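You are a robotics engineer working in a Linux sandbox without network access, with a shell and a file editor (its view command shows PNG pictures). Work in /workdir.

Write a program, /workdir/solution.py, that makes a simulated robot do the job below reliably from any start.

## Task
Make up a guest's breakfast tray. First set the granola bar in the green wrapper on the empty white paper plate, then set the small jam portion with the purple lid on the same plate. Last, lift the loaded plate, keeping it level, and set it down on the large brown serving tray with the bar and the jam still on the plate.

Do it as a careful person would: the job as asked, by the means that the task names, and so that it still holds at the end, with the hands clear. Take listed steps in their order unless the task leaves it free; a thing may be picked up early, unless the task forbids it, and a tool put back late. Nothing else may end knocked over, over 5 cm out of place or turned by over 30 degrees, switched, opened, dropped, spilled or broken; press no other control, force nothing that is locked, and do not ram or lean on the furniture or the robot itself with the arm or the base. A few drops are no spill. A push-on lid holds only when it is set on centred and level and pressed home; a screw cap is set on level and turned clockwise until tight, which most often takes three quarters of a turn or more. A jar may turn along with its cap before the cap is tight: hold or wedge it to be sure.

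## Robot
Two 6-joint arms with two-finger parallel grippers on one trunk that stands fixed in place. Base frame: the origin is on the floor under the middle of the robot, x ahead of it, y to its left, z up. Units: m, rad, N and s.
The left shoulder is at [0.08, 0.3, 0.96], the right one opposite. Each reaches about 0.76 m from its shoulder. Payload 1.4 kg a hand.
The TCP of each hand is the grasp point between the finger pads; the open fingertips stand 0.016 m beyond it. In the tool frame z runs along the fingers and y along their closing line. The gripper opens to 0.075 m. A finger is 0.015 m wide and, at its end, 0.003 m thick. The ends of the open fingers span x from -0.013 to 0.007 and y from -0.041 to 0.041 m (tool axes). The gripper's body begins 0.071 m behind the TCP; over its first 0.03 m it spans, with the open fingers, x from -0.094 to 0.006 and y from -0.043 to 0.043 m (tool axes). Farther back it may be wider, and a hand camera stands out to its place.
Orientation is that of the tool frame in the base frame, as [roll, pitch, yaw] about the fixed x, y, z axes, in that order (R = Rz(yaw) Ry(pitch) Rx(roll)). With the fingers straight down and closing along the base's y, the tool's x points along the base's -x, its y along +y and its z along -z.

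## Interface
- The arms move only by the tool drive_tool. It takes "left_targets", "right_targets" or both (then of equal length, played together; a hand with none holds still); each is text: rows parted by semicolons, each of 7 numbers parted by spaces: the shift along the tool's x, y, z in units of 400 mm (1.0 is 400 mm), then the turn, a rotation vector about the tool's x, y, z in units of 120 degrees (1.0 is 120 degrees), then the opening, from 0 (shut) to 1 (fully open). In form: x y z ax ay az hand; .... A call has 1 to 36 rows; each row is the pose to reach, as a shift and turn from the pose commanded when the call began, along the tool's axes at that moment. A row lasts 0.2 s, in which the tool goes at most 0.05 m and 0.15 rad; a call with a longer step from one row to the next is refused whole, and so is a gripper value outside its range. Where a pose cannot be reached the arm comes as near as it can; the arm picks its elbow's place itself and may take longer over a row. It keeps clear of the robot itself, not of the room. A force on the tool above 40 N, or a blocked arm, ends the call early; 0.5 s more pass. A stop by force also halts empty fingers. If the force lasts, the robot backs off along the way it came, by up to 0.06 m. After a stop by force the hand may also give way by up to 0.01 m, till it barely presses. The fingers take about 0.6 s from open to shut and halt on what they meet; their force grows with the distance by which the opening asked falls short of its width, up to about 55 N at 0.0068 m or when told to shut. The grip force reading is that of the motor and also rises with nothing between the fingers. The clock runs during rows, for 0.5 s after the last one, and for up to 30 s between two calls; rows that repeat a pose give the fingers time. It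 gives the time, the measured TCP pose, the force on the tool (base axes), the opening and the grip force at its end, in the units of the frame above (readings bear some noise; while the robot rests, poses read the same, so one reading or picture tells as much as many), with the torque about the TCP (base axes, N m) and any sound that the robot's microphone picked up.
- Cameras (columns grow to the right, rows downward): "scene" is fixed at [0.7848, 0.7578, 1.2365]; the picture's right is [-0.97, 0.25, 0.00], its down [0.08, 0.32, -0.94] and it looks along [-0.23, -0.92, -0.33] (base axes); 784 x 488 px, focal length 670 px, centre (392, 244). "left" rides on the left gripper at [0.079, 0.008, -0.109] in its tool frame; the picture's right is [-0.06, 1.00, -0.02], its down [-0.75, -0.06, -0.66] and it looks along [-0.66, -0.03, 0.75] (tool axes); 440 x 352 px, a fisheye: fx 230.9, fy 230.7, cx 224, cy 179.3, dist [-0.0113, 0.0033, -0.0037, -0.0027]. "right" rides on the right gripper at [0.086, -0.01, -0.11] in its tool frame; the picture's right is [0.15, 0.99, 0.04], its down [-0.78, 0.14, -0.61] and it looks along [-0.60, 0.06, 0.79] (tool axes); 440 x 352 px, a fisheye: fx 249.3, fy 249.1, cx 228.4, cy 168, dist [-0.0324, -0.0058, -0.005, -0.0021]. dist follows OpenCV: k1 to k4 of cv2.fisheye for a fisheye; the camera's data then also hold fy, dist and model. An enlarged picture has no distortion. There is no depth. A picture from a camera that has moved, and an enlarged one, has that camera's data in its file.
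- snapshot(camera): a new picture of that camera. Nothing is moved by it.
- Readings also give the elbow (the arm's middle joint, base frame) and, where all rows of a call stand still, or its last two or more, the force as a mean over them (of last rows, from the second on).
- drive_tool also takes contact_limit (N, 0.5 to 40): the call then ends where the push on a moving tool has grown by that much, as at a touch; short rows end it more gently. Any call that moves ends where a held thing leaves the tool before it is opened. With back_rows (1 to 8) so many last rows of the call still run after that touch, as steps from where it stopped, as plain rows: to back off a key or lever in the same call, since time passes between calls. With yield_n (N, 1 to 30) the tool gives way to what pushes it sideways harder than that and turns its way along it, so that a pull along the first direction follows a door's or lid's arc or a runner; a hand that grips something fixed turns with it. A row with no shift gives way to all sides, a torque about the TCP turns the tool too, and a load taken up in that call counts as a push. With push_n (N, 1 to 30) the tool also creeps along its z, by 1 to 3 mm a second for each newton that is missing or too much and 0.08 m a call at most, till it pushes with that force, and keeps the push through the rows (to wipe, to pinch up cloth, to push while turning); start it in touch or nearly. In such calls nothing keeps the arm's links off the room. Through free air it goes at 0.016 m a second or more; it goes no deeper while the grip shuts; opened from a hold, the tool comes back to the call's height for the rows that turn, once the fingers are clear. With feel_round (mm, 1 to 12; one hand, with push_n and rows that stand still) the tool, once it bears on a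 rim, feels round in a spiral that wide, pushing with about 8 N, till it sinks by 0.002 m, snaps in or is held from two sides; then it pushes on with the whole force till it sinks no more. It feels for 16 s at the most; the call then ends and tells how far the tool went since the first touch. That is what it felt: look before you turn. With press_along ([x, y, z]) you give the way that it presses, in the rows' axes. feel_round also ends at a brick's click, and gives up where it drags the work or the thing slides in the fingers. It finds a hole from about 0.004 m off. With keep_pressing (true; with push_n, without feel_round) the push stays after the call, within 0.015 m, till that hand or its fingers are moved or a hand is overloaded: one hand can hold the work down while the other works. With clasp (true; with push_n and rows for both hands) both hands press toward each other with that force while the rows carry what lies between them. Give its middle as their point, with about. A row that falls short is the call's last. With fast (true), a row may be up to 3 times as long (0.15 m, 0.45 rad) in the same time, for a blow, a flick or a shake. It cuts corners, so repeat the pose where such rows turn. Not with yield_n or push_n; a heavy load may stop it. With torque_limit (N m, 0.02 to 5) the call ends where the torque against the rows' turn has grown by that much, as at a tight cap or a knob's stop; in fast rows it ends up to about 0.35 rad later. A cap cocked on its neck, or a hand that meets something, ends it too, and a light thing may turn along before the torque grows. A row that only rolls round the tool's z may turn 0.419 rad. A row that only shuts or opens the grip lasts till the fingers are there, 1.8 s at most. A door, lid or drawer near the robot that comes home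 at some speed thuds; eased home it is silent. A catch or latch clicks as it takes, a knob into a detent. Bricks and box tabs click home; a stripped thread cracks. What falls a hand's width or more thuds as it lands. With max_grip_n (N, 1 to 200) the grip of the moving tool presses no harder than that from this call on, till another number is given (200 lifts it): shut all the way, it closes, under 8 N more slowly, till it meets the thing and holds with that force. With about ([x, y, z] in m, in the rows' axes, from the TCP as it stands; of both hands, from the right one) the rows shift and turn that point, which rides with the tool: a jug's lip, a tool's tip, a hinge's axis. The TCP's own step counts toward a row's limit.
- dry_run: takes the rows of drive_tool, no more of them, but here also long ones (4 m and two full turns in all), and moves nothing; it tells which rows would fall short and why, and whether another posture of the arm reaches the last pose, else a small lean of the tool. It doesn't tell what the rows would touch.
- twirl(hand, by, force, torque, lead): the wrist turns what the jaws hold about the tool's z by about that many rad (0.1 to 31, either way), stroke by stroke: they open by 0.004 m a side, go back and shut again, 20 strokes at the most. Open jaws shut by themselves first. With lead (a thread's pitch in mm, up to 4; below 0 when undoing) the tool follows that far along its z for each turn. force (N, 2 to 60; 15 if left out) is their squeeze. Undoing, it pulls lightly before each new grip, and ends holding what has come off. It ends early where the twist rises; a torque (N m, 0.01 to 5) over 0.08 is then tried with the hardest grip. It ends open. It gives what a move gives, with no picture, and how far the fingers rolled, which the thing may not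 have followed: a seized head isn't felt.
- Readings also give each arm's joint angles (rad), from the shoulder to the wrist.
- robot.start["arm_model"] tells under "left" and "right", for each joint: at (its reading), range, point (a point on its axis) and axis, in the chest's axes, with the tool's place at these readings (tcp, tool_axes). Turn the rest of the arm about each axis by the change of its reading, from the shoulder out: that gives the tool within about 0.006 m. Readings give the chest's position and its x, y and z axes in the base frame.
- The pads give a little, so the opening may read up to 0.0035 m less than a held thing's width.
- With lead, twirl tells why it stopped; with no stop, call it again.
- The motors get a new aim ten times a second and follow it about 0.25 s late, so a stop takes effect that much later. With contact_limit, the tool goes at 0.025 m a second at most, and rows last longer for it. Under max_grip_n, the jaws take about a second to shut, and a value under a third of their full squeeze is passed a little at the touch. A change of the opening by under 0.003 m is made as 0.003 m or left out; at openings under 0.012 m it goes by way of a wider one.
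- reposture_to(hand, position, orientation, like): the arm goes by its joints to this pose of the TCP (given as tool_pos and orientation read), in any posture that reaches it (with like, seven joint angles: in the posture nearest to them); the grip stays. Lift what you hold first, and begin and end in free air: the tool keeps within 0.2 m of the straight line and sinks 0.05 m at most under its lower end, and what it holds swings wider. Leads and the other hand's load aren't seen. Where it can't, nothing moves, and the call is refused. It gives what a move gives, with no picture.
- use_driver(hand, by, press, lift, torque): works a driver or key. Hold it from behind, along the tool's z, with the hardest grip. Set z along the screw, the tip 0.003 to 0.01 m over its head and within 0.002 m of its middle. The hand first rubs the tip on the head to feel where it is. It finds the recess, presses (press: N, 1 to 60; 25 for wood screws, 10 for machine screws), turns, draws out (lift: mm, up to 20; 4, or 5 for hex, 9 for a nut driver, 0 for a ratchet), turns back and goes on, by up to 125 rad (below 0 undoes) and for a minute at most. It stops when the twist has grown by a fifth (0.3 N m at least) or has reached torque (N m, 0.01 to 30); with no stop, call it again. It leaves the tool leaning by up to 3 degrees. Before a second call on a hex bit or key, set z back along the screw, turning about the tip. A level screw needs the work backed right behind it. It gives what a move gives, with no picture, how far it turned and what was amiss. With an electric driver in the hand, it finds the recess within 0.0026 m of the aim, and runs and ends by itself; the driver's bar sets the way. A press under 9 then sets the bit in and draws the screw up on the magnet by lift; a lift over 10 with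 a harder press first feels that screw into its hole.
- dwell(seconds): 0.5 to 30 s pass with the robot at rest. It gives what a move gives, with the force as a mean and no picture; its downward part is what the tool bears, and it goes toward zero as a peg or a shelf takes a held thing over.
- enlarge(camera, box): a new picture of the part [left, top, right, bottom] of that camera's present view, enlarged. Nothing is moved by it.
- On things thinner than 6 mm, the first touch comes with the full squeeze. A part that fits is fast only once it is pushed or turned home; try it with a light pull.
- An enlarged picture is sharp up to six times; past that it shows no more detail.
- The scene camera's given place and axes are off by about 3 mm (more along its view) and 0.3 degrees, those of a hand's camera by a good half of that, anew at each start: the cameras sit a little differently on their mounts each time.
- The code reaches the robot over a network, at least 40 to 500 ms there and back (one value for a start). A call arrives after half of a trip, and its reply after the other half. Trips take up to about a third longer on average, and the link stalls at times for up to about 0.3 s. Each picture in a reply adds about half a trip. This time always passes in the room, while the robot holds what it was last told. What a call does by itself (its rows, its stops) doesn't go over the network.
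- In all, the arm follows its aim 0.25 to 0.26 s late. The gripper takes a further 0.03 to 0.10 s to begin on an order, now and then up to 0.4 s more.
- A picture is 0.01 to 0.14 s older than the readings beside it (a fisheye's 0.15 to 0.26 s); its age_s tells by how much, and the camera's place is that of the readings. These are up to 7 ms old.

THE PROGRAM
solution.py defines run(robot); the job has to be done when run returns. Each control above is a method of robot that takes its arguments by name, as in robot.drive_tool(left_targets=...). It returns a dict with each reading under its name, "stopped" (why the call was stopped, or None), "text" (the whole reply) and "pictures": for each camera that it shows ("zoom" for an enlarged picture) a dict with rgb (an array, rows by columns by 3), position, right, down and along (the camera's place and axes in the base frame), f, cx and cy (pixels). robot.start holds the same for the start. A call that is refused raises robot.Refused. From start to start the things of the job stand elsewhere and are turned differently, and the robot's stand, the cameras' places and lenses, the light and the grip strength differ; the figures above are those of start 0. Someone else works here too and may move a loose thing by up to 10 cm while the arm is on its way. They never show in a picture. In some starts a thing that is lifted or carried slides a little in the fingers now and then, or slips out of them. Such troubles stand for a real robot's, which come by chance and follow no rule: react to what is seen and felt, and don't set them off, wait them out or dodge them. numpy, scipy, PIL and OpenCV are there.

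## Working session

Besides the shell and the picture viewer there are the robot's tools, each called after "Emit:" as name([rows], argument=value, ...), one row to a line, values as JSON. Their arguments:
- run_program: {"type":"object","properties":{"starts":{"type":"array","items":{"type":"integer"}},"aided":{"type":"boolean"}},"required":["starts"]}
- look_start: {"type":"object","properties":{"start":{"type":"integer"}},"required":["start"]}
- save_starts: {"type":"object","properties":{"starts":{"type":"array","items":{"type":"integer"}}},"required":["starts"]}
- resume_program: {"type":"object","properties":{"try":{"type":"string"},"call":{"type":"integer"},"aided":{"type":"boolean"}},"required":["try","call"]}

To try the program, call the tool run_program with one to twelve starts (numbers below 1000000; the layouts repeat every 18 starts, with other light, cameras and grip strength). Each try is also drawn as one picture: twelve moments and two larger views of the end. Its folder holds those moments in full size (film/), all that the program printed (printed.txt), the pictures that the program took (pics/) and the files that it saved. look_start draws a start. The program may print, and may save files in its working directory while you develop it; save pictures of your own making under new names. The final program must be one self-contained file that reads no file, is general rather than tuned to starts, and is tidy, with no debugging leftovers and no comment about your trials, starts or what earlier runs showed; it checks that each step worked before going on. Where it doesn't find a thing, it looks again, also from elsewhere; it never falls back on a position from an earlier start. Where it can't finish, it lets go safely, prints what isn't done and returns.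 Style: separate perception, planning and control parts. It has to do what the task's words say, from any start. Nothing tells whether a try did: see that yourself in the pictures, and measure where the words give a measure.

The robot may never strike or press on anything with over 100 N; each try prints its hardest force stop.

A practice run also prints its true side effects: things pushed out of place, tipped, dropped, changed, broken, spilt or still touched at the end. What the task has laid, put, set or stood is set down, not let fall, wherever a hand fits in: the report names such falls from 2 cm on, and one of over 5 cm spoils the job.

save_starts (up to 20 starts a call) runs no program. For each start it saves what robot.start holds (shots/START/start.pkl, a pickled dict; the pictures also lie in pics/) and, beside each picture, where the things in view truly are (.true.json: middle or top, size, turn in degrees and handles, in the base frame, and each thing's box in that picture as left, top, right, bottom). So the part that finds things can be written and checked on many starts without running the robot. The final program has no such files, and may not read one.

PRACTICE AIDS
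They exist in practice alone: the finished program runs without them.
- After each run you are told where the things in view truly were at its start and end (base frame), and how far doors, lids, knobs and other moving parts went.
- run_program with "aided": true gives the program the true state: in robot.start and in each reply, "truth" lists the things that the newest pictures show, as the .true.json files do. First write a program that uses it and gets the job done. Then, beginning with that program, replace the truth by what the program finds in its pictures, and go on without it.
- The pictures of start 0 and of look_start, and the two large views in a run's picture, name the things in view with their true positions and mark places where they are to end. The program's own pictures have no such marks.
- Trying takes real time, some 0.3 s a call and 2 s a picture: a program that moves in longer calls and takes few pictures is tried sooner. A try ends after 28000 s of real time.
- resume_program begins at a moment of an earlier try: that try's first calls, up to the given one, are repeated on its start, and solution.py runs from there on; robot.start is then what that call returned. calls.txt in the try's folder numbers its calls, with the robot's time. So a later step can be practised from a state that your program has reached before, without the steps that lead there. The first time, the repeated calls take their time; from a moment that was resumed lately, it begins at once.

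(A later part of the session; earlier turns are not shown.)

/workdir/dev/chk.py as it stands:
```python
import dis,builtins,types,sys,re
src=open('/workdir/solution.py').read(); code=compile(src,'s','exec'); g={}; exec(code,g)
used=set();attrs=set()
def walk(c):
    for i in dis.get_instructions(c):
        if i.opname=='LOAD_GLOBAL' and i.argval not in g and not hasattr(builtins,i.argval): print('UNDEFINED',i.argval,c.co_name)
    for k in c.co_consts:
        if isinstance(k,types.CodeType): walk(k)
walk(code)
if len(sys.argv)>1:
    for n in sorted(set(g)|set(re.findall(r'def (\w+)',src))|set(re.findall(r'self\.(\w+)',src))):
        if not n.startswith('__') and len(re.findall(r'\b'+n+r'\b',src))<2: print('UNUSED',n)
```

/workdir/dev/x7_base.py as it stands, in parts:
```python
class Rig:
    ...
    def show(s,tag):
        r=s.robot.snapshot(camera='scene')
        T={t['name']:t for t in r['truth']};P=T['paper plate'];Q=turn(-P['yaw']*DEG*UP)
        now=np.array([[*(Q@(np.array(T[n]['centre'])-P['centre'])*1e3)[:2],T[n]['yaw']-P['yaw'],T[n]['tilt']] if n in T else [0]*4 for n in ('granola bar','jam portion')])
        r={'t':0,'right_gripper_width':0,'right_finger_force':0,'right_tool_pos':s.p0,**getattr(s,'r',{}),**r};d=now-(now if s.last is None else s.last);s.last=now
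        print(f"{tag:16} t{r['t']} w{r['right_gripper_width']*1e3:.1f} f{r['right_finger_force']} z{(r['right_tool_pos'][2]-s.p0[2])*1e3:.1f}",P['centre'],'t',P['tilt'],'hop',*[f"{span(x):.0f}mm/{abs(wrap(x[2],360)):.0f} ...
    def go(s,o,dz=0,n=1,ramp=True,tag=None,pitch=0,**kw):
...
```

```bash
cd /workdir/dev && cat src/d_planning.py; cat x7_base.py; cat x7.py; cat mk.sh; ls ../runs | tail -15
```

```text
# ======================================================================================
# Planning
# ======================================================================================

PAD = np.array([0.0005, 0.0, 0.009])    # where the fingertips meet a low thing, in tool axes
CARRY_HEIGHT = 0.033                    # just over the rims and the food, so that nothing can fall far
HEADROOM = 0.048                        # how high over a grip the hand has to reach for that
CAMERA_RADIUS = 0.013
LEAST_SLACK = 0.005                     # an elbow that gets straighter than this may snap through
FINGER_SKIN = np.array([[x, y, 0.016 - back]
                        for back in (0, 0.007, 0.015, 0.025, 0.037, 0.05, 0.063)
                        for x in np.linspace(0.007, -0.004 - 0.7 * back, 3)
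                        for y in (0, 0.003 + 0.4 * back)])
FINGER_ROOT = np.array([[x, y, z] for x, y in ((0.007, 0.028), (-0.02, 0.028), (-0.05, 0.028), (-0.094, 0.012))
                        for z in (-0.05, -0.065)])
RIM_PITCH = 28 * DEG                    # the slope of the plate's wall, along which the fingers pinch it
LOADED_DROOP = 2 * DEG                  # how far the wrist gives under the plate
RIM_BITE = 0.02
RIM_OPENING = 0.026
RELEASE = 0.011                         # how far the fingers open to let go of food


def hand_axes(yaw, lean, side_tilt=0.0):
    """Fingers down and closing across `yaw`, then leaned so that they point along it. Takes stacks."""
    yaw, lean, side_tilt = (np.asarray(a, float)[..., None] for a in (yaw, lean, side_tilt))
    return turn(yaw * UP) @ turn(side_tilt * AHEAD) @ turn(-lean * LEFT) @ FINGERS_DOWN


def grid(*ranges):
    return [a.ravel() for a in np.meshgrid(*ranges, indexing="ij")]


def both_fingers(corners, R, opening):
    """Points of both fingers from the TCP, for stacks of tool axes and openings."""
    one = corners + np.asarray(opening)[..., None, None] / 2 * LEFT
    return np.concatenate([one, one * [1, -1, 1]], axis=-2) @ np.swapaxes(R, -1, -2)


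def shortfall(value, wanted):
    """0 where a value has the wanted size, growing to 1 where it is zero."""
    return np.maximum(1 - value / wanted, 0) ** 2


@dataclass
class Grasp:
    """A hand pose with the opening to come in with. A hold that is not firm only serves to shift a thing."""
    pose: Pose
    opening: float
    held: Pose              # the thing in tool axes, once it is held: x along the fingers, z up
    size: np.ndarray        # its size along those axes
    firm: bool

    @property
    def corners(self):
        return self.size * list(product((-0.5, 0.5), (-0.5, 0.5), (0, 1)))


class Planner:
    """Chooses hand poses for one arm by rating many candidates."""

    def __init__(self, world, kinematics, eye, camera_in_tool):
        self.world, self.kinematics, self.eye, self.camera = world, kinematics, eye, camera_in_tool

    def slack(self, p, R):
        read = self.eye.as_read(Pose(p, R))
        return self.kinematics.slack(read.p, read.R)

    def outward(self, place):
        return bearing(place - self.kinematics.base)

    def lookout(self, yaw, distance=0.42):
        """A high pose from which the hand's camera overlooks the counter in this direction."""
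        base = np.array([*self.kinematics.base[:2], self.world.counter + 0.18])
        return Pose(base + distance * heading(yaw), hand_axes(yaw, 32 * DEG))

    def carried(self, pose, grasp):
        """The pose over this one that holds food at carrying height."""
        lowest = (pose @ grasp.held)(grasp.corners)[:, 2].min()
        return pose.shifted((self.world.counter + CARRY_HEIGHT - lowest) * UP)

    def short_of(self, goal, grasp):
        """From where to look before setting food down. A leaning hand comes more upright, which raises its camera."""
        lean = np.arctan2(span(goal.R[:, 2]), -goal.R[2, 2])
        upright = goal.dipped(np.clip(lean - 30 * DEG, 0, 0.014 / grasp.size[0]), goal.p)
        return self.carried(upright, grasp).shifted(-0.045 * np.cross(goal.R[:, 1], UP))

    def gap(self, points, things):
        """The least distance from each set of points to these things."""
        gaps = [np.ones(points.shape[:-2])]
        for thing in things:
            if thing.state is not None:
                inset = self.world.inset(thing, points)
                top = thing.place[2] + thing.size[2]
                if thing.polarity:
                    top = np.where(inset > 0, self.world.ground(points, [thing]), top)
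                apart = np.stack([-inset, points[..., 2] - top], axis=-1)
                gaps.append((span(np.maximum(apart, 0)) + np.minimum(apart.max(axis=-1), 0)).min(axis=-1))
        return np.min(gaps, axis=0)

    def camera_gap(self, p, R, things):
        lens = (p + R @ self.camera)[:, None]
        return np.minimum(self.gap(lens, things), lens[:, 0, 2] - self.world.counter) - CAMERA_RADIUS

    def lean_for_plate(self):
        """The least lean at which the hand reaches the middle of the plate."""
        leans = np.arange(0, 48, 2) * DEG
        R = hand_axes(self.outward(self.world.plate.place), leans)
        reached = self.slack(self.world.plate.place + 0.012 * UP - R @ PAD, R) > 0.008
        return leans[reached][0] if reached.any() else leans[-1]

    def approach(self, food, present=None):
        """How to lay hands on a piece of food, or None. Prefers the present grasp."""
        far = span(food.place - self.kinematics.base) > 0.63
        grasp = self.pick(food, present and present.pose.R)
        if grasp is None or far and (not grasp.firm or present is not None and present.opening == 0):
            return self.hook(food) or grasp
        return grasp

    def pick(self, food, present=None):
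        """The best way to take a piece of food by two opposite sides, or None. Prefers the present tool axes."""
        world = self.world
        size = food.size * food.state[SCALE]
        quarter, skew, lean, side_tilt, part = grid(
            range(0, 4, 1 if size[0] < FULL_OPENING - 0.015 else 2), np.arange(-45, 46, 5) * DEG,
            np.arange(-18, 52, 3) * DEG, np.array([-5, 0, 5]) * DEG, np.linspace(-0.3, 0.3, 7))
        length, width = size[quarter % 2], size[1 - quarter % 2]
        way, offset = food.state[YAW] + quarter * np.pi / 2, part * length
        R = hand_axes(way + skew, lean, side_tilt)
        p = food.place + offset[:, None] * heading(way) - R @ PAD + 0.008 * UP
        slack = np.minimum(self.slack(p, R), self.slack(p + HEADROOM * UP, R) + 0.012)
        upright = np.maximum(self.lean_for_plate() - lean, 0)
        firm = (upright < 13 * DEG) & (np.abs(part) < 0.21) & (np.abs(skew) < 21 * DEG)
        cost = ((skew / (12 * DEG)) ** 2 + (side_tilt / (4 * DEG)) ** 2 + 6 * shortfall(slack, 0.015)
                + ((lean - 30 * DEG) / (30 * DEG)) ** 2 + (part / 0.2) ** 2 + 1.5 * (quarter % 2)
                + np.where(firm, (offset / 0.012) ** 2 + (upright / (6 * DEG)) ** 2, 12))
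        if present is not None:
            cost += np.minimum(np.linalg.norm(rotvec(present.T @ R), axis=1) / (15 * DEG), 2)
        best = [k for k in np.argsort(cost) if slack[k] > LEAST_SLACK][:1500]
        if not best:
            return None
        k, play = grid(best, [0.014, 0.026, 0.04])
        p, R, opening = p[k], R[k], np.minimum(width[k] + play, FULL_OPENING)
        fingers = both_fingers(FINGER_SKIN, R, opening)
        p[:, 2] = food.place[2] - fingers[..., 2].min(axis=1)
        fingers += p[:, None]
        others = [t for t in (world.bar, world.jam, world.plate, world.tray) if t is not food and t.state is not None]
        beside = [t for t in others if not (t.polarity and world.inset(t, food.place) > 0)]
        own, near, lens = self.gap(fingers, [food]), self.gap(fingers, beside), self.camera_gap(p, R, others)
        total = (cost[k] + 6 * shortfall(own, 0.012) + 6 * shortfall(near, 0.01) + 6 * shortfall(lens, 0.014)
                 + 10 * play + 1000 * ((own < 0.003) | (lens < 0.003)))
        choice = total.argmin()
        trace("pick", food.name, "cost", total[choice], "skew/lean/side", np.array([skew, lean, side_tilt])[:, k[choice]] / DEG, "off", offset[k[choice]], "need", self.lean_for_plate() / DEG, "slack", slack[k[choice]], "gaps", np.array([own, near, lens])[:, choice].round(3), "open", opening[choice], firm[k[choice]])  #DBG
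        if total[choice] > 1000:
            return None
        pose, k = Pose(p[choice], R[choice]), k[choice]
        squared = Pose(food.place + offset[k] * (heading(way[k]) - heading(way[k] + skew[k])), turn((way[k] + skew[k]) * UP))
        return Grasp(pose, opening[choice], pose.inverse() @ squared, np.array([length[k], width[k], size[2]]), firm[k])

    def hook(self, food):
        """For food beyond grasping reach: the shut fingers lie on their side over its far edge, or on its top. Or None."""
        size, yaw = food.size * food.state[SCALE], self.outward(food.place)
        lean, beyond = grid(np.arange(41, 66, 2) * DEG, np.arange(-0.05, 0.07, 0.003))
        R = hand_axes(yaw, lean) @ turn(-np.pi / 2 * UP)
        spot = food.place + size[2] * UP + beyond[:, None] * heading(yaw)
        p = spot + 0.003 * UP - R @ FINGERTIP.mean(axis=0)
        slack, inset = self.slack(p, R), self.world.inset(food, spot)
        far_edge = beyond[inset > 0].max()
        cost = (((beyond - far_edge - 0.012) / 0.008) ** 2 + lean / (5 * DEG) + 4 * shortfall(slack, 0.012)
                + 1000 * ((slack < LEAST_SLACK) | ((beyond < 0) & (inset < 0.006))))
        choice = cost.argmin()
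        trace("hook", cost[choice], lean[choice] / DEG, beyond[choice] - far_edge, slack[choice])  #DBG
        pose = Pose(p[choice], R[choice])
        return Grasp(pose, 0.0, pose.inverse() @ Pose(food.place, turn(yaw * UP)), size, False) if cost[choice] < 1000 else None

    def set_aside(self, food, grasp):
        """The hand pose that leaves badly held food on the counter close by, lying handier for the next grasp.

        It comes no nearer to the counter's front edge than it or the plate's middle is already.
        """
        world = self.world
        steps = np.arange(-0.09, 0.091, 0.01)
        dx, dy, part = grid(steps, steps, np.linspace(0, 1, 5))
        shift = np.c_[dx, dy, 0 * dx]
        start = grasp.pose @ grasp.held
        spot = start.p + shift
        swing = wrap(self.outward(food.place) - bearing(start.R[:, 0]))
        R = turn(part[:, None] * swing * UP) @ grasp.pose.R
        p = spot - R @ grasp.held.p
        way = start.p + 0.005 * UP + np.linspace(0.5, 1, 3)[:, None] * shift[:, None]
        room = self.gap(way, {*world.food, world.plate, world.tray} - {food}) - grasp.size[0] / 2
        cost = (((span(spot - self.kinematics.base) - 0.56) / 0.04) ** 2 + (span(shift) / 0.05) ** 2
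                + ((1 - part) * swing / (15 * DEG)) ** 2 + 20 * shortfall(room, 0.025) + 20 * shortfall(self.slack(p, R), 0.01)
                + 1000 * (spot[:, 0] < min(start.p[0], world.plate.place[0]) - 0.001))
        choice = cost.argmin()
        trace("aside", cost[choice], shift[choice], part[choice] * swing / DEG)  #DBG
        return Pose(p[choice], R[choice])

    def drag(self, food, grasp):
        """The way along which to slide hooked food: into the plate's well, if it lies on its wall."""
        if self.world.lies_on(food, self.world.plate):
            return 0.5 * (self.world.plate.place - food.place) * [1, 1, 0]
        return self.set_aside(food, grasp).p - grasp.pose.p

    def set_down(self, food, grasp, present=None):
        """The hand pose that sets a held piece of food in the plate's well, beside the other piece, or None.

        The first piece goes off the middle to leave room.
        """
        world, plate = self.world, self.world.plate
        other = world.jam if food is world.bar else world.bar
        held, (length, width, _) = grasp.held, grasp.size
        steps = np.arange(-0.048, 0.049, 0.006)
        dx, dy, swing, tip = grid(steps, steps, np.arange(-48, 49, 8) * DEG, np.arange(-3, 16, 3) * DEG)
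        yaw = self.outward(plate.place) + swing
        R = hand_axes(yaw, np.arctan2(-held.R[0, 2], -held.R[2, 2]) + tip)
        spot = plate.place + np.c_[dx, dy, np.full(len(dx), PLATE_FLOOR)]
        p = spot - R @ held.p
        slack = self.slack(p, R)
        keep = (slack > LEAST_SLACK) & (np.hypot(dx, dy) < 0.05)
        if not keep.any():
            return None
        dx, dy, swing, tip, yaw, R, p, slack = (a[keep] for a in (dx, dy, swing, tip, yaw, R, p, slack))
        edge = np.array(list(product(np.linspace(-0.5, 0.5, 5) * length, np.linspace(-0.5, 0.5, 3) * width, [0.005])))
        edge = p[:, None] + held(edge) @ np.swapaxes(R, 1, 2)
        fingers = p[:, None] + both_fingers(FINGER_SKIN, R, width + RELEASE)
        tips = p[:, None] + both_fingers(FINGERTIP, R, width + RELEASE)
        extent = np.maximum(span(edge - plate.place).max(axis=1), span(tips - plate.place).max(axis=1) + 0.012)
        overhang = np.maximum(extent - PLATE_WELL + 0.004, 0)
        near = self.gap(np.concatenate([edge, fingers], axis=1), [other])
        lens = self.camera_gap(p, R, [other, plate, world.tray])
        cost = ((overhang / 0.006) ** 2 + (tip / (5 * DEG)) ** 2 + (swing / (40 * DEG)) ** 2 + (dx ** 2 + dy ** 2) / 0.04 ** 2
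                + 5 * shortfall(slack, 0.015) + 20 * shortfall(near, 0.01) + 6 * shortfall(lens, 0.014)
                + 1000 * (lens < 0.002))
        if other.state is None or world.inset(plate, other.place) < 0:
            cost += 10 * shortfall(np.abs(dy * np.cos(yaw) - dx * np.sin(yaw)), 0.032)
        if present is not None:
            cost += np.minimum(span(p - present.p) / 0.02, 1) + np.linalg.norm(rotvec(present.R.T @ R), axis=1) / (20 * DEG)
        choice = cost.argmin()
        trace("place", food.name, "cost", cost[choice], "d", np.array([dx, dy])[:, choice], "swing/tip", np.array([swing, tip])[:, choice] / DEG, "slack/over/near/lens", np.array([slack, overhang, near, lens])[:, choice].round(3))  #DBG
        return Pose(p[choice], R[choice]) if cost[choice] < 1000 else None

    def rim_grip(self, present=None):
        """The pose in which the open fingers straddle the plate's rim, and the way in; or None."""
        world, plate = self.world, self.world.plate
        swing, roll = grid(np.arange(-60, 61, 5) * DEG, [-np.pi / 2, np.pi / 2])
        yaw = self.outward(plate.place) + swing
        tilt = turn([*plate.state[TILT_X:], 0])
        inward = heading(yaw) @ tilt.T
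        R = tilt @ hand_axes(yaw, np.pi / 2 - RIM_PITCH) @ turn(roll[:, None] * UP)
        p = plate.place + PLATE_HEIGHT * tilt[:, 2] - PLATE_RADIUS * inward - R @ [-0.002, 0, 0.016 - RIM_BITE]
        fingers = both_fingers(np.concatenate([FINGER_SKIN, FINGER_ROOT]), R, RIM_OPENING)
        lowest = ((p[:, None] + both_fingers(FINGERTIP, R, RIM_OPENING) - plate.place) @ tilt[:, 2]).min(axis=1)
        p += (0.003 - lowest)[:, None] * tilt[:, 2]
        slack = np.minimum(self.slack(p + HEADROOM * UP, R), self.slack(p - 0.05 * inward, R))
        near = np.min([self.gap((p - back * inward)[:, None] + fingers, [world.tray]) for back in (0, 0.02, 0.04)], axis=0)
        food = self.gap(p[:, None] + fingers - 0.01 * UP, [world.bar, world.jam])
        cost = ((swing / (40 * DEG)) ** 2 + (yaw / (40 * DEG)) ** 2 + 5 * shortfall(slack, 0.02)
                + 8 * shortfall(near, 0.012) + 8 * shortfall(food, 0.008) + 1000 * (slack < LEAST_SLACK))
        if present is not None:
            cost += np.linalg.norm(rotvec(present.T @ R), axis=1) / (15 * DEG)
        choice = cost.argmin()
        trace("rim", cost[choice], "yaw/roll", np.array([yaw, roll])[:, choice] / DEG, np.array([slack, near, food])[:, choice])  #DBG
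        return (Pose(p[choice], R[choice]), inward[choice]) if cost[choice] < 1000 else None

    def landing(self, held, present=None):
        """The hand pose that sets the held plate level on the tray with the fingers clear of its rim, or None.

        `held` is the plate's pose in tool axes.
        """
        tray = self.world.tray
        steps = np.arange(-0.08, 0.081, 0.008)
        dx, dy, swing = grid(steps, steps, np.arange(-60, 61, 5) * DEG)
        yaw = self.outward(tray.place) + swing
        R = turn(yaw[:, None] * UP) @ turn(-LOADED_DROOP * LEFT) @ turn(-bearing(held.R[2]) * UP) @ held.R.T
        spot = tray.place + np.c_[dx, dy, np.full(len(dx), TRAY_FLOOR)]
        p = spot - R @ held.p
        slack = np.minimum(self.slack(p + HEADROOM * UP, R), self.slack(p - 0.04 * R[:, :, 2], R))
        room = self.world.inset(tray, spot) - PLATE_RADIUS
        fingers = p[:, None] + both_fingers(np.concatenate([FINGER_SKIN, FINGER_ROOT]), R, RIM_OPENING)
        low = fingers[..., 2] < tray.place[2] + tray.size[2] + 0.002
        inside = np.where(low, self.world.inset(tray, fingers) - TRAY_WALL / 2, 1).min(axis=1)
        cost = ((dx ** 2 + dy ** 2) / 0.025 ** 2 + (swing / (40 * DEG)) ** 2 + 5 * shortfall(slack, 0.02)
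                + 30 * shortfall(room, 0.035) + np.minimum(2 * shortfall(inside, 0.01), 2) + 1000 * ((slack < LEAST_SLACK) | (room < 0.005)))
        if present is not None:
            cost += np.minimum(span(p - present.p) / 0.02, 1) + np.linalg.norm(rotvec(present.R.T @ R), axis=1) / (40 * DEG)
        choice = cost.argmin()
        trace("landing", cost[choice], np.array([dx, dy, slack, room, inside])[:, choice], swing[choice] / DEG)  #DBG
        return Pose(p[choice], R[choice]) if cost[choice] < 1000 else None




class Rig:
    def __init__(s,robot):
        s.robot=robot;s.R=Rotation.from_euler('xyz',robot.start['right_orientation']).as_matrix();s.p0=np.array(robot.start['right_tool_pos']);s.o=.026;s.last=None;s.z=0;s.a=0
        s.show('begin')
    def show(s,tag):
        r=s.robot.snapshot(camera='scene')
        T={t['name']:t for t in r['truth']};P=T['paper plate'];Q=turn(-P['yaw']*DEG*UP)
        now=np.array([[*(Q@(np.array(T[n]['centre'])-P['centre'])*1e3)[:2],T[n]['yaw']-P['yaw'],T[n]['tilt']] if n in T else [0]*4 for n in ('granola bar','jam portion')])
        r={'t':0,'right_gripper_width':0,'right_finger_force':0,'right_tool_pos':s.p0,**getattr(s,'r',{}),**r};d=now-(now if s.last is None else s.last);s.last=now
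        print(f"{tag:16} t{r['t']} w{r['right_gripper_width']*1e3:.1f} f{r['right_finger_force']} z{(r['right_tool_pos'][2]-s.p0[2])*1e3:.1f}",P['centre'],'t',P['tilt'],'hop',*[f"{span(x):.0f}mm/{abs(wrap(x[2],360)):.0f}d" for x in d],now[:,3])
    def go(s,o,dz=0,n=1,ramp=True,tag=None,pitch=0,**kw):
        rows=[];ax=s.R.T@unit(np.cross(UP,s.R[:,2]))
        for k in range(n):
            u=(k+1)/n;oo=s.o+(o-s.o)*u if ramp else o
            rows.append(' '.join(f'{x:.6f}' for x in [*(s.R.T@UP*dz*u/.4),*(ax*pitch*u/120),max(oo,0)/.075]))
        r=s.robot.drive_tool(right_targets='; '.join(rows),**kw);s.o=o;s.z+=dz;s.a+=pitch;s.R=s.R@turn(ax*pitch*DEG)
        s.r=r
        if r['stopped']: print(r['stopped'])
        if tag: s.show(tag)
        return r
    def reset(s):
        s.go(.026,-s.z,4,pitch=-s.a,max_grip_n=7,tag='  open')
    def pics(s,tag):
        r=s.r if hasattr(s,'r') else s.robot.start
        P=np.array(r['right_tool_pos'])+.012*s.R[:,2];s.k=getattr(s,'k',0)+1
        for cam,half in (('scene',.05),('right',.04)):
            v=View(s.robot.snapshot(camera=cam)['pictures'][cam]);u=v.project(P);h=v.focal[0]*half/np.linalg.norm(P-v.camera.p)*np.array([1,.7])
            cv2.imwrite(f'z{cam}{s.k:02d}{tag}.jpg',cv2.resize(s.robot.enlarge(camera=cam,box=[int(x) for x in (*(u-h),*(u+h))])['pictures']['zoom']['rgb'][...,::-1],(480,336)))

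def run(robot):
    def show(r):
        T={t['name']:t for t in robot.snapshot(camera='scene')['truth']}
        print(r.get('left_tool_pos'),*[(n[:3],T[n]['centre'],T[n]['yaw'],T[n]['foot_top_z']) for n in ('granola bar','jam portion') if n in T])
    r=robot.dwell(seconds=.5);show(r)
    R=Rotation.from_euler('xyz',r['left_orientation']).as_matrix()
    now=Pose(np.zeros(3),R);goal=Pose(np.array([-.1265,-.1507,.003]),turn(33*DEG*UP)@R).dipped(6*DEG,np.array([-.1265,-.1507,.003]))
    last=now
    for u in np.linspace(0,1,8)[1:]:
        nxt=now.toward(goal,u)
        rows=[last.inverse()@last.toward(nxt,v) for v in (.25,.75,1)];last=nxt
        r=robot.drive_tool(left_targets='; '.join(' '.join(f'{x:.6f}' for x in [*s.p/.4,*rotvec(s.R)/(120*DEG),0]) for s in rows));show(r)
#!/bin/bash
# mk.sh extra.py : debug build ; mk.sh final : clean build
cd /workdir/dev
if [ "$1" = final ]; then cat src/[a-f]_*.py | grep -v '#DBG$' > ../solution.py; else cat src/*.py "$@" > ../solution.py; fi
python3 chk.py $([ "$1" = final ] && echo all)
041_start40
042_start120
043_start120
044_start120
044_start126
044_start127
044_start128
044_start129
044_start130
044_start131
044_start132
044_start133
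044_start40
044_start41
044_start43
```

```bash
cd /workdir/runs/044_start128 && grep -n "enlarge" calls.txt | tail -8; tail -50 printed.txt | cut -c1-220; cat ../../dev/src/y_debug.py
```

```text
73:73 103.5 s enlarge
83:83 117.6 s enlarge
99:99 146.7 s enlarge
105:105 154.4 s enlarge
109:109 158.6 s enlarge
115:115 168.8 s enlarge
124:124 177.0 s enlarge
128:128 182.4 s enlarge
Done: the plate stands on the tray with the granola bar and the jam on it.
import pickle, copy
DEBUG = {"n": 0, "save": True, "ims": [], "lines": []}


def trace(*a):
    line = " ".join(f"{x:.4g}" if isinstance(x, (float, np.floating)) else
                    np.array2string(x, precision=4, suppress_small=True, max_line_width=300) if isinstance(x, np.ndarray) else str(x) for x in a)
    DEBUG["lines"].append(line)
    if DEBUG["save"]:
        with open("notes.txt", "a") as f:
            print(line, file=f)


def record(world, reader, wanted, ignored, loose):
    im = reader.view.data["rgb"][..., ::-1].copy()
    edge = cv2.morphologyEx(reader.view.hidden, cv2.MORPH_GRADIENT, np.ones((2, 2), np.uint8)) > 0
    im[edge] = (255, 160, 0)
    for s in reader.found:
        px = reader.outline(s, reader.eye.error)
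        if s.thing.polarity:
            for u in silhouette(px):
                cv2.circle(im, tuple(int(round(x)) for x in np.clip(u, -999, 2999)), 1, (0, 0, 255), -1)
        else:
            cv2.polylines(im, [cv2.convexHull(np.rint(px).astype(np.int32))], True, (0, 255, 255), 1)
    DEBUG["n"] += 1
    cv2.putText(im, f"{DEBUG['n']} {reader.eye.name}", (4, im.shape[0] - 6), 0, .6, (0, 255, 0), 2)
    trace("LOOK", DEBUG["n"], reader.eye.name, "err", reader.eye.error * [1 / DEG, 1 / DEG, 1e3], "+-", np.sqrt(np.diag(reader.eye.doubt)) * [1 / DEG, 1 / DEG, 1e3],
          *[x for s in reader.found for x in ("|", s.thing.name, (s.state * [1, 1, 1, 1 / DEG, 1, 1 / DEG, 1 / DEG]).round(3))])
    DEBUG["ims"].append(im)
    if DEBUG["save"]:
        cv2.imwrite(f"look{DEBUG['n']:02d}.jpg", im)
        pickle.dump(dict(pic=reader.view.data, hidden=reader.view.hidden, pivot=reader.pivot, before=DEBUG["before"],
                         after={s.thing.name: s.state for s in reader.found}, error=reader.eye.error,
                         wanted=[t.name for t in wanted], ignored=[t.name for t in ignored], held=loose), open(f"look{DEBUG['n']:02d}.pkl", "wb"))


def tell(robot, tag):
    for t in robot.snapshot(camera="scene").get("truth") or []:
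        if t["name"] in ("granola bar", "paper plate", "jam portion"):
            trace("TRUTH", tag, t["name"], t["centre"], "yaw", t["yaw"], "tilt", t["tilt"], t["foot_top_z"])


def closeup(robot, P, name, half=0.16):
    if not robot.start.get("truth"):
        return
    DEBUG["c"] = DEBUG.get("c", 0) + 1
    name = f"{DEBUG['c']:02d}{name}"
    v = View(robot.start["pictures"]["scene"])
    u = v.project(P)
    h = v.focal[0] * half / np.linalg.norm(P - v.camera.p) * np.array([1, .62])
    u = np.clip(u, h, v.size - h)
    r = robot.enlarge(camera="scene", box=[int(x) for x in (*(u - h), *(u + h))])
    cv2.imwrite(f"close_{name}.jpg", r["pictures"]["zoom"]["rgb"][..., ::-1])
    trace("TRUTH", name, *[f"| {t['name'].split()[1][:4]} {t['centre']} y{t['yaw']:.0f} t{t['tilt']}" for t in r.get("truth") or []
                           if t["name"] in ("granola bar", "paper plate", "jam portion", "serving tray")])



def _read(self, view, eye, *a, _plain=World.read, **k):
    DEBUG["before"] = copy.deepcopy(dict(counter=self.counter, eye=(eye.name, eye.error, eye.doubt),
                                         things={t.name: (t.state, t.scale_doubt) for t in (self.plate, self.tray, *self.food)}))
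    return _plain(self, view, eye, *a, **k)


World.read = _read
```

```bash
cd /workdir/runs/044_start130 && grep -n "enlarge" calls.txt | tail -8; grep -n -A28 "^ *miss" printed.txt | cut -c1-220; cat ../../dev/rel.py ../../dev/tilt.py
```

```text
58:58 90.9 s enlarge
72:72 110.0 s enlarge
91:91 147.8 s enlarge
97:97 156.2 s enlarge
100:100 159.7 s enlarge
106:106 175.5 s enlarge
113:113 183.2 s enlarge
117:117 189.5 s enlarge
import re,sys,numpy as np
for d in sys.argv[1:]:
    T={}
    for l in open(d+'/notes.txt'):
        m=re.match(r'TRUTH \d\d(in|shut|up|over|landed|out) ',l)
        if m:
            o={a:(np.array(eval(b)),float(c),float(t)) for a,b,c,t in re.findall(r'\| (\w+) (\[.*?\]) y(-?\d+) t(\d+)',l)}
            if all(k in o for k in('bar','plat','port')):
                y=np.radians(o['plat'][1]);R=np.array([[np.cos(y),np.sin(y)],[-np.sin(y),np.cos(y)]])
                T[m[1]]=np.array([R@(o[k][0]-o['plat'][0])[:2] for k in('bar','port')]),o['plat'][2]
    k=list(T)
    print(d[5:],*[f"{b}:{(np.linalg.norm(T[b][0]-T[a][0],axis=1)*1e3).round().astype(int)}t{T[b][1]:.0f}" for a,b in zip(k,k[1:])],'| r',(np.linalg.norm(T[k[-1]][0],axis=1)*1e3).round() if k else '')
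import re,sys,numpy as np
arr=lambda s:np.array(s.split(),float)
for d in sys.argv[1:]:
    out=[];p=None
    for l in open(d+'/notes.txt'):
        m=re.match(r'[lr] t .* true \[(.*?)\]',l)
        if m: p=arr(m[1])
        if l.startswith('held ['): h=arr(re.findall(r'\[(.*?)\]',l)[1]);out.append(f"held({np.degrees(np.arcsin(-h[2]))-28:.1f},{np.degrees(h[0]):.1f})")
        m=re.match(r'TRUTH \d\d(in|shut|up|over|landed) ',l)
        if m:
            o={a:(np.array(eval(b)),float(t)) for a,b,c,t in re.findall(r'\| (\w+) (\[.*?\]) y(-?\d+) t(\d+)',l)}
            if 'plat' not in o: continue
            if m[1]=='in': z0=o['plat'][0][2];continue
            if m[1]=='shut': r0=o['plat'][0][2]-p[2];out.append(f"dz{(o['plat'][0][2]-z0)*1e3:.0f}")
            out.append(f"{m[1]} t{o['plat'][1]:.0f} {np.degrees((o['plat'][0][2]-p[2]-r0)/.098):+.1f}")
    print(d[8:].ljust(13),' | '.join(out))
```

```bash
cd /workdir/runs && for d in 044_start128 044_start130 044_start129 044_start131; do echo == $d; grep -A36 "^miss" $d/notes.txt | cut -c1-230; done
```

```text
== 044_start128
miss [ 2.2868 -0.378  -0.1048]
TRUTH 08in | bar [0.585, -0.028, 0.88] y131 t6 | plat [0.631, -0.054, 0.869] y14 t0 | port [0.632, -0.003, 0.873] y-58 t0 | tray [0.739, -0.441, 0.869] y-92 t0
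r t 148.1 true [ 0.5406 -0.0799  0.8857] lag [-4.4 -1.  -1. ] F [-3.  -1.7  0.9] elb 2.056 2.05 w 0.0189 0.1
r t 150.1 true [ 0.5406 -0.0799  0.8857] lag [-4.4 -1.  -1. ] F [-3.1 -1.5  1.2] elb 2.056 2.05 w 0.0107 0.8
r t 151.4 true [ 0.5406 -0.0799  0.8857] lag [-4.4 -1.  -1. ] F [-3.6 -1.   1.2] elb 2.056 2.05 w 0.007 0.3
r t 152.8 true [ 0.5406 -0.0799  0.8857] lag [-4.4 -1.  -1. ] F [-2.8 -1.6  1.1] elb 2.056 2.05 w 0.0037 0.5
r t 154.3 true [ 0.5404 -0.08    0.8854] lag [-4.6 -1.1 -1.3] F [-2.7 -1.3  2. ] elb 2.056 2.05 w 0.003 8.5
TRUTH 09shut | bar [0.588, -0.026, 0.882] y132 t5 | plat [0.633, -0.052, 0.871] y15 t2 | port [0.633, 0.0, 0.874] y-56 t2 | tray [0.739, -0.441, 0.869] y-92 t0
== put plate
r t 156.8 true [ 0.5348 -0.0827  0.9161] lag [ -5.6  -2.7 -14.3] F [ 1.4 -0.4 -2.4] elb 2.058 2.05 w 0.0052 3
r t 157.7 true [ 0.5337 -0.0828  0.916 ] lag [ -6.7  -2.8 -16.7] F [ 2.1  0.2 -5.1] elb 2.058 2.04 w 0.0052 3.2
r t 158.5 true [ 0.5331 -0.0831  0.9178] lag [ -7.3  -3.1 -17.3] F [ 1.   1.1 -3.7] elb 2.058 2.04 w 0.0052 2.9
TRUTH 10up | bar [0.59, -0.037, 0.902] y125 t13 | plat [0.627, -0.065, 0.888] y11 t10 | port [0.637, -0.018, 0.886] y-65 t10 | tray [0.739, -0.441, 0.869] y-92 t0
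held shown 0.5833 traced 0.2908
LOOK 17 hand err [0. 0. 0.] +- [0.2 0.2 1. ] | plate [ 0.535 -0.085  0.91   1.549  1.    -3.12  25.357]
held [-0.0028 -0.0306  0.0995] [-0.0048 -0.8845 -0.4666]
tray shown 1 traced 0.7882 merit 0.4382 [ 0.7366 -0.4379]
tray accept? 2.697e-09 alone 0.5721
LOOK 18 scene err [-0.1204 -0.161   1.1505] +- [0.0836 0.1458 1.8793] | tray [  0.737  -0.438   0.866 -91.947   0.994   0.      0.   ]
tray moved [-0.0001  0.0006  0.      0.0003  0.0009  0.      0.    ]
landing 0.6829 [ 0.008  -0.      0.0578  0.0347  0.0091] -30
r t 165.8 true [ 0.6605 -0.375   0.927 ] lag [-5.7  3.1 -4.5] F [-8.3 -1.2 -0.4] elb 1.239 1.21 w 0.0056 2.9
held shown 0.55 traced 0.4675
LOOK 19 hand err [0. 0. 0.] +- [0.2 0.2 1. ] | plate [ 0.666 -0.377  0.92  -4.392  1.    23.086 28.543]
held [ 0.0031 -0.0219  0.1055] [-0.0583 -0.9417 -0.3313]
tray shown 1 traced 0.7438 merit 0.3938 [ 0.7366 -0.4375]
tray accept? 6.655e-09 alone 0.5458
LOOK 20 scene err [-0.1176 -0.172   1.3982] +- [0.0751 0.1338 1.7013] | tray [  0.737  -0.438   0.866 -91.965   0.995   0.      0.   ]
tray moved [-0.0001  0.0009  0.     -0.0001  0.0015  0.      0.    ]
landing 1.077 [ 0.008  -0.008   0.0748  0.0345  0.0112] -30
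TRUTH 11over | bar [0.73, -0.392, 0.911] y72 t12 | plat [0.729, -0.439, 0.898] y-43 t10 | port [0.772, -0.42, 0.896] y-119 t10 | tray [0.739, -0.441, 0.869] y-92 t0
r t 170.9 true [ 0.663  -0.3788  0.9018] lag [-4.7 -0.9  0.9] F [-0.2 -1.4  0. ] elb 1.372 1.35 w 0.0056 2.9
r t 171.9 true [ 0.6654 -0.379   0.8947] lag [-4.7 -1.6  6.8] F [-6.3 -1.2  3. ] elb 1.368 1.33 w 0.0056 4.1
r t 172.7 true [ 0.6674 -0.3788  0.8916] lag [-3.8 -1.9  7.7] F [-5.6 -0.5  2.7] elb 1.358 1.33 w 0.0056 3.9
r t 173.6 true [ 0.6689 -0.3785  0.8901] lag [-2.5 -2.1 10.2] F [-3.4  0.6  3. ] elb 1.353 1.32 w 0.0056 3.5
r t 174.4 true [ 0.6697 -0.3788  0.8893] lag [-1.1 -2.7 13.4] F [-1.2 -0.8  3.4] elb 1.353 1.33 w 0.0052 2.6
r t 175.2 true [ 0.6693 -0.379   0.8894] lag [-1.5 -2.9 17.5] F [-5.8 -0.5  5. ] elb 1.353 1.33 w 0.0056 2.5
== 044_start130
miss [-2.367  -1.162  -2.5772]
TRUTH 07in | bar [0.577, 0.015, 0.883] y-27 t0 | plat [0.589, 0.035, 0.878] y-13 t0 | port [0.583, 0.078, 0.882] y-76 t0 | tray [0.734, -0.331, 0.879] y79 t0
r t 149 true [0.4949 0.008  0.886 ] lag [-1.1 -1.1  3.4] F [-3.7 -3.2  1.5] elb 1.951 1.95 w 0.0192 0
r t 151 true [0.4951 0.0083 0.8856] lag [-0.9 -0.8  3.4] F [-1.8 -0.8  1.7] elb 1.951 1.95 w 0.0119 0
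r t 152.7 true [0.4953 0.008  0.8847] lag [-0.7 -1.1  2.7] F [-1.1 -0.6  0.7] elb 1.951 1.95 w 0.0078 0.2
r t 154.2 true [0.4951 0.0083 0.8847] lag [-0.9 -0.8  2.3] F [-1.5 -1.   0.9] elb 1.951 1.95 w 0.0035 3.6
r t 155.8 true [0.4951 0.0082 0.8847] lag [-0.9 -0.9  2.3] F [-1.4 -1.1  1.9] elb 1.951 1.95 w 0.0035 4.1
TRUTH 08shut | bar [0.58, 0.016, 0.885] y-27 t1 | plat [0.592, 0.036, 0.879] y-13 t1 | port [0.585, 0.079, 0.883] y-76 t1 | tray [0.734, -0.331, 0.879] y79 t0
== put plate
r t 158.4 true [0.4924 0.0042 0.9123] lag [ -2.7  -4.  -17.4] F [ 0.4 -0.8 -3. ] elb 1.946 1.94 w 0.0035 5.6
r t 159.4 true [0.4929 0.0054 0.9188] lag [ -2.2  -2.8 -16.3] F [-0.1 -0.2 -3.2] elb 1.937 1.93 w 0.0035 4.7
TRUTH 09up | bar [0.578, 0.013, 0.915] y-26 t2 | plat [0.589, 0.033, 0.91] y-13 t2 | port [0.582, 0.076, 0.912] y-75 t2 | tray [0.734, -0.331, 0.879] y79 t0
held shown 0.6 traced 0.3262
LOOK 16 hand err [0. 0. 0.] +- [0.2 0.2 1. ] | plate [  0.494   0.005   0.928  -5.886   1.    -11.779  22.253]
held [-0.0012 -0.0321  0.1019] [-0.0014 -0.885  -0.4657]
tray shown 1 traced 0.842 merit 0.492 [ 0.7416 -0.3186]
tray accept? 1.879e-06 alone 3.159
LOOK 17 scene err [ 0.384  -0.0126  1.4076] +- [0.1206 0.1642 1.8241] | tray [ 0.742 -0.319  0.866 79.413  0.995  0.     0.   ]
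tray moved [-0.0002 -0.0012  0.     -0.0001  0.0002  0.      0.    ]
landing 2 [-0.     -0.      0.0701  0.0423 -0.0428] 0
r t 168.2 true [ 0.6255 -0.3117  0.9256] lag [-5.1  1.9 -5.8] F [-5.3 -0.5 -0.4] elb 1.944 1.93 w 0.0038 6.8
held shown 0.6667 traced 0.5709
LOOK 18 hand err [0. 0. 0.] +- [0.2 0.2 1. ] | plate [ 0.63  -0.311  0.935 -1.301  1.    -3.329 33.926]
held [-0.     -0.0212  0.1084] [-0.0167 -0.9421 -0.3349]
tray shown 1 traced 0.6817 merit 0.3317 [ 0.7415 -0.3189]
tray shown 1 traced 0.6934 merit 0.3434 [ 0.7414 -0.3192]
tray shown 1 traced 0.677 merit 0.327 [ 0.7414 -0.3194]
tray accept? -9.389e-07 alone 2.46
LOOK 19 scene err [ 0.4139 -0.0217  1.8436] +- [0.1105 0.1535 1.7172] | tray [ 0.741 -0.319  0.866 79.288  0.996  0.     0.   ]
tray moved [-0.0003 -0.0019  0.     -0.0023  0.001   0.      0.    ]
landing 2.42 [-0.     -0.      0.0697  0.0423 -0.0448] 0
TRUTH 10over | bar [0.711, -0.332, 0.919] y-45 t6 | plat [0.728, -0.317, 0.912] y-31 t6 | port [0.735, -0.274, 0.915] y-94 t6 | tray [0.734, -0.331, 0.879] y79 t0
r t 177.7 true [ 0.6251 -0.3121  0.8995] lag [-1.6 -0.  -2.7] F [0.3 1.1 1.2] elb 2.049 2.05 w 0.0038 6.9
r t 178.8 true [ 0.6258 -0.3119  0.8895] lag [-1.6  0.1  0.3] F [0.5 0.5 2.1] elb 2.049 2.05 w 0.0038 7.1
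r t 179.8 true [ 0.6269 -0.3127  0.8899] lag [-1.  -0.6  4.7] F [-1.8  0.6  3.6] elb 2.049 2.04 w 0.0038 7.4
r t 180.9 true [ 0.6278 -0.3122  0.8902] lag [-0.1 -0.1  9. ] F [-5.1 -0.9  4.2] elb 2.049 2.04 w 0.0038 6.2
touched [ 1.1453 -0.1475  4.0478]
== 044_start129
miss [ 0.0866  0.2483 -1.67  ]
TRUTH 08in | bar [0.584, 0.028, 0.883] y157 t0 | plat [0.595, 0.055, 0.878] y12 t0 | port [0.604, 0.085, 0.882] y-120 t0 | tray [0.638, -0.36, 0.878] y94 t0
r t 173.3 true [0.5034 0.0258 0.8893] lag [-6.  -1.1 -3.9] F [-4.1 -3.   1.5] elb 1.888 1.87 w 0.0195 0
r t 175.3 true [0.5035 0.026  0.8888] lag [-5.9 -0.9 -3.9] F [-2.8 -2.3  0.2] elb 1.888 1.87 w 0.0125 0.4
r t 177 true [0.5035 0.0263 0.8886] lag [-5.9 -0.6 -3.9] F [-2.6 -2.3  1.4] elb 1.888 1.87 w 0.0065 0.2
r t 178.6 true [0.5026 0.0258 0.8862] lag [-6.8 -1.1 -6.3] F [-2.8 -2.1  0.7] elb 1.888 1.87 w 0.0031 2.6
r t 180 true [0.5028 0.0261 0.8865] lag [-6.6 -0.8 -6. ] F [-1.9 -1.6  0.3] elb 1.888 1.87 w 0.0026 8.3
TRUTH 09shut | bar [0.588, 0.029, 0.884] y156 t1 | plat [0.599, 0.055, 0.879] y10 t1 | port [0.61, 0.083, 0.884] y-123 t1 | tray [0.638, -0.36, 0.878] y94 t0
== put plate
r t 182.3 true [0.4973 0.0232 0.9099] lag [ -5.5  -2.9 -21.6] F [ 3.3  3.3 -4.4] elb 1.888 1.87 w 0.0026 8.8
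r t 183.5 true [0.4968 0.0221 0.9166] lag [ -6.   -4.  -24.5] F [ 0.6 -0.7 -3. ] elb 1.881 1.86 w 0.0026 8.5
r t 184.5 true [0.4964 0.0218 0.9193] lag [ -6.4  -4.3 -24.7] F [ 0.7 -1.  -3. ] elb 1.88 1.85 w 0.0026 8.6
TRUTH 10up | bar [0.583, 0.022, 0.913] y156 t2 | plat [0.593, 0.048, 0.907] y10 t2 | port [0.604, 0.077, 0.911] y-123 t2 | tray [0.638, -0.36, 0.878] y94 t0
held shown 0.6 traced 0.3965
LOOK 15 hand err [0. 0. 0.] +- [0.2 0.2 1. ] | plate [ 0.498  0.019  0.925 -2.033  1.    -6.619 23.846]
held [-0.0003 -0.0337  0.1001] [ 0.0007 -0.8812 -0.4728]
tray shown 1 traced 0.6855 merit 0.3355 [ 0.642  -0.3681]
tray shown 1 traced 0.7374 merit 0.3874 [ 0.6408 -0.3679]
tray accept? -2.333e-06 alone 2.898
LOOK 16 scene err [-0.3721  0.0929 -2.9813] +- [0.1659 0.2003 3.4094] | tray [  0.641  -0.368   0.869 -86.134   1.007   0.      0.   ]
tray moved [ 0.0003 -0.0007  0.     -0.0021 -0.001   0.      0.    ]
landing 0.7379 [ 0.008  -0.      0.1028  0.0339  0.0086] -30
r t 194.5 true [ 0.5658 -0.2972  0.93  ] lag [ -4.9   0.9 -10.4] F [-4.8 -1.5  0. ] elb 1.817 1.79 w 0.0023 6.3
held shown 0.6333 traced 0.5015
LOOK 17 hand err [0. 0. 0.] +- [0.2 0.2 1. ] | plate [ 0.567 -0.301  0.933  1.521  1.    18.668 24.418]
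held [-0.0002 -0.0297  0.1038] [ 0.0533 -0.9073 -0.417 ]
tray shown 1 traced 0.6543 merit 0.3043 [ 0.6417 -0.3685]
tray shown 1 traced 0.694 merit 0.344 [ 0.6412 -0.3686]
tray shown 1 traced 0.7016 merit 0.3516 [ 0.6411 -0.3685]
tray accept? -4.477e-07 alone 3.402
LOOK 18 scene err [-0.4181  0.1129 -3.7678] +- [0.1506 0.1864 3.0947] | tray [ 0.641 -0.368  0.869 93.818  1.006  0.     0.   ]
tray moved [ 0.0006 -0.0013  0.      3.1387 -0.0023  0.      0.    ]
landing 1.264 [ 0.008  -0.008   0.0853  0.0346  0.0094] -35
TRUTH 11over | bar [0.622, -0.367, 0.921] y102 t5 | plat [0.649, -0.359, 0.916] y-44 t5 | port [0.68, -0.352, 0.921] y-178 t5 | tray [0.638, -0.36, 0.878] y94 t0
r t 203.3 true [ 0.5674 -0.3009  0.8945] lag [ -5.9  -2.4 -10.9] F [-3.8 -1.4  2.3] elb 1.803 1.78 w 0.0023 6.9
r t 204.5 true [ 0.5707 -0.3008  0.8902] lag [-5.6 -3.5 -2.2] F [-6.3 -2.1  2.8] elb 1.789 1.77 w 0.0021 5.5
r t 205.6 true [ 0.5724 -0.3005  0.8903] lag [-5.2 -4.4  1.9] F [-2.1 -0.6  3.6] elb 1.785 1.76 w 0.0021 5.7
== 044_start131
miss [ 1.3415  0.9466 -0.3391]
TRUTH 09in | bar [0.588, -0.039, 0.871] y-30 t0 | plat [0.596, -0.014, 0.866] y-13 t0 | port [0.613, 0.014, 0.871] y44 t0 | tray [0.635, -0.419, 0.867] y12 t0
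r t 182.8 true [ 0.5098 -0.0464  0.8768] lag [-1.8  0.8  3.2] F [-2.1 -1.   1.1] elb 2.047 2.04 w 0.0186 0
r t 184.3 true [ 0.5096 -0.0466  0.8745] lag [-2.   0.6  2. ] F [-2.4 -0.6  1.6] elb 2.047 2.04 w 0.0116 0
r t 185.5 true [ 0.5097 -0.0468  0.8745] lag [-1.9  0.4  1.8] F [-2.4 -1.   1. ] elb 2.047 2.04 w 0.0073 0.3
r t 187 true [ 0.5097 -0.0466  0.8743] lag [-1.9  0.6  1.3] F [-1.5 -1.2  1.8] elb 2.047 2.04 w 0.0035 3.4
r t 188.4 true [ 0.5092 -0.0464  0.8733] lag [-2.4  0.8  0.3] F [-1.5 -1.3  1.4] elb 2.047 2.04 w 0.003 8.5
TRUTH 10shut | bar [0.592, -0.035, 0.874] y-26 t1 | plat [0.598, -0.011, 0.868] y-12 t1 | port [0.615, 0.016, 0.872] y44 t1 | tray [0.635, -0.419, 0.867] y12 t0
== put plate
r t 191 true [ 0.5049 -0.0491  0.9014] lag [ -4.3  -2.7 -16.9] F [ 1.3  1.2 -3.4] elb 2.049 2.04 w 0.003 9.8
r t 192.1 true [ 0.5048 -0.0493  0.9071] lag [ -4.4  -2.9 -16.1] F [-0.3 -0.5 -2.5] elb 2.047 2.03 w 0.003 9.4
TRUTH 11up | bar [0.589, -0.04, 0.907] y-27 t2 | plat [0.594, -0.016, 0.901] y-13 t2 | port [0.611, 0.011, 0.904] y44 t2 | tray [0.635, -0.419, 0.867] y12 t0
held shown 0.5333 traced 0.2282
LOOK 15 hand err [0. 0. 0.] +- [0.2 0.2 1. ] | plate [ 0.506 -0.048  0.904 -3.215  1.    -7.654 25.186]
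held [-0.0012 -0.032   0.099 ] [-0.0017 -0.8838 -0.4679]
tray shown 1 traced 0.8136 merit 0.4636 [ 0.6297 -0.4122]
tray accept? 1.876e-07 alone 2.002
LOOK 16 scene err [ 0.3204 -0.0511  0.3619] +- [0.1233 0.1435 1.9396] | tray [ 0.63  -0.412  0.855 12.149  0.991  0.     0.   ]
tray moved [ 0.     -0.0003  0.      0.0011  0.0002  0.      0.    ]
landing 1.541e-29 [-0.     -0.      0.0798  0.0418  0.0235] 0
r t 201.1 true [ 0.5225 -0.4049  0.9116] lag [-6.4  1.9 -8. ] F [-4.7  1.8  1. ] elb 2.356 2.34 w 0.003 7.6
held shown 0.5667 traced 0.4904
LOOK 17 hand err [0. 0. 0.] +- [0.2 0.2 1. ] | plate [ 0.526 -0.403  0.907 -0.166  1.     2.894 29.197]
held [-0.0042 -0.0342  0.1007] [-0.0456 -0.887  -0.4596]
tray shown 1 traced 0.6587 merit 0.3087 [ 0.6297 -0.4123]
tray shown 1 traced 0.659 merit 0.309 [ 0.6296 -0.4108]
tray shown 1 traced 0.6541 merit 0.3041 [ 0.6297 -0.4103]
tray accept? 1.05e-07 alone 2.027
LOOK 18 scene err [ 0.3427 -0.0482  1.0053] +- [0.1139 0.1314 1.7856] | tray [ 0.63  -0.411  0.855 12.254  0.993  0.     0.   ]
tray moved [-0.0001  0.0012  0.      0.003   0.0019  0.      0.    ]
landing 0.2216 [-0.     -0.      0.0786  0.0418  0.0213] 0
TRUTH 12over | bar [0.603, -0.437, 0.918] y-50 t4 | plat [0.617, -0.418, 0.912] y-36 t4 | port [0.644, -0.399, 0.915] y21 t4 | tray [0.635, -0.419, 0.867] y12 t0
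r t 209.8 true [ 0.5236 -0.4054  0.8876] lag [-2.3  2.1 -3.7] F [0.6 0.6 2.7] elb 2.377 2.38 w 0.003 7.8
r t 211.1 true [ 0.5255 -0.4069  0.8777] lag [-1.6  1.6 -0.6] F [0.7 0.3 3.9] elb 2.379 2.38 w 0.003 7.7
r t 212.1 true [ 0.5277 -0.4071  0.8786] lag [0.4 1.7 4.3] F [-1.6  0.7  3.5] elb 2.379 2.38 w 0.003 8.2
r t 213.1 true [ 0.5297 -0.4071  0.879 ] lag [2.4 1.7 8.7] F [-2.   1.5  4.1] elb 2.379 2.38 w 0.003 8
touched [3.7638 0.368  3.6584]
```

```bash
cd /workdir/dev && cat > x8.py <<'EOF'


def run(robot):
    r=Rig(robot);r.o=0
    r.go(0,0,2,ramp=False,tag='as is')
    for f in (7,10,14,20):
        r.go(0,0,2,ramp=False,tag=f'grip {f}',max_grip_n=f)
EOF
./mk.sh x7_base.py x8.py && python3 -c "import sys; sys.path.insert(0,'..'); import solution"; sed -n 100,112p ../runs/044_start128/calls.txt
```

```text
100 148.1 s drive_tool
101 150.1 s drive_tool
102 151.4 s drive_tool
103 152.8 s drive_tool
104 154.3 s drive_tool
105 154.4 s enlarge
106 156.8 s drive_tool
107 157.7 s drive_tool
108 158.5 s drive_tool
109 158.6 s enlarge
110 158.8 s snapshot
111 159.8 s snapshot
112 165.8 s drive_tool
```

Emit:
resume_program(try="044_start128", call=109, aided=true)

```text
start 128: the program ran to its end; ended at 165 s after 11 calls; force stops 0; side effects: bench plate is still touched; picture: runs/045_start128/film.png
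truly, at the start (base frame, m): granola bar middle [0.642, 0.194, 0.868], turned 125.0 degrees; paper plate middle [0.635, -0.051, 0.869], turned 11.0 degrees; jam portion middle [0.672, 0.099, 0.867], turned -32.0 degrees; serving tray middle [0.739, -0.441, 0.869], turned -92.0 degrees
truly, at the end (base frame, m): granola bar middle [0.591, -0.036, 0.91], turned 126.0 degrees; paper plate middle [0.629, -0.062, 0.901], turned 12.0 degrees; jam portion middle [0.638, -0.015, 0.902], turned -65.0 degrees; serving tray middle [0.739, -0.441, 0.869], turned -92.0 degrees
truly, parts that move: crockery cupboard door turns from 0 (shut) to 100 (open) degrees: 0 at the start, 0 to 0 on the way, 0 at the end
begin            t0 w0.0 f0 z0.0 [0.627, -0.065, 0.888] t 10 hop 0mm/0d 0mm/0d [13. 10.]
as is            t159.9 w5.2 f2.8 z-0.1 [0.627, -0.065, 0.888] t 10 hop 0mm/0d 0mm/0d [13. 10.]
grip 7           t161.1 w5.6 f3.6 z-0.1 [0.627, -0.065, 0.888] t 10 hop 0mm/0d 0mm/0d [13. 10.]
grip 10          t162.2 w3.0 f6.7 z0.0 [0.629, -0.062, 0.901] t 5 hop 1mm/0d 0mm/1d [5. 5.]
grip 14          t163.4 w3.0 f10.5 z0.0 [0.629, -0.062, 0.901] t 5 hop 1mm/1d 1mm/1d [6. 5.]
grip 20          t164.6 w2.6 f21.0 z0.0 [0.629, -0.062, 0.901] t 5 hop 1mm/1d 1mm/1d [5. 5.]
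```

```bash
cd /workdir/dev && cat > x8.py <<'EOF'


def run(robot):
    r=Rig(robot);r.o=0
    r.go(0,0,2,ramp=False,tag='grip 14',max_grip_n=14)
    r.go(0,.02,4,ramp=False,tag='up',pitch=-2)
    r.go(0,.025,4,ramp=False,tag='up')
    for k in range(3):
        r.go(0,0,3,ramp=False,tag='wait')
    for k in range(4):
        d=r.R.T@np.array([0.01,-.06,0])/.4
        r.r=robot.drive_tool(right_targets='; '.join(' '.join(f'{x:.6f}' for x in [*d*u,0,0,0,0]) for u in (.15,.5,.85,1)));r.show('carry')
EOF
./mk.sh x7_base.py x8.py && python3 -c "import sys; sys.path.insert(0,'..'); import solution"
```

```text
(no output)
```

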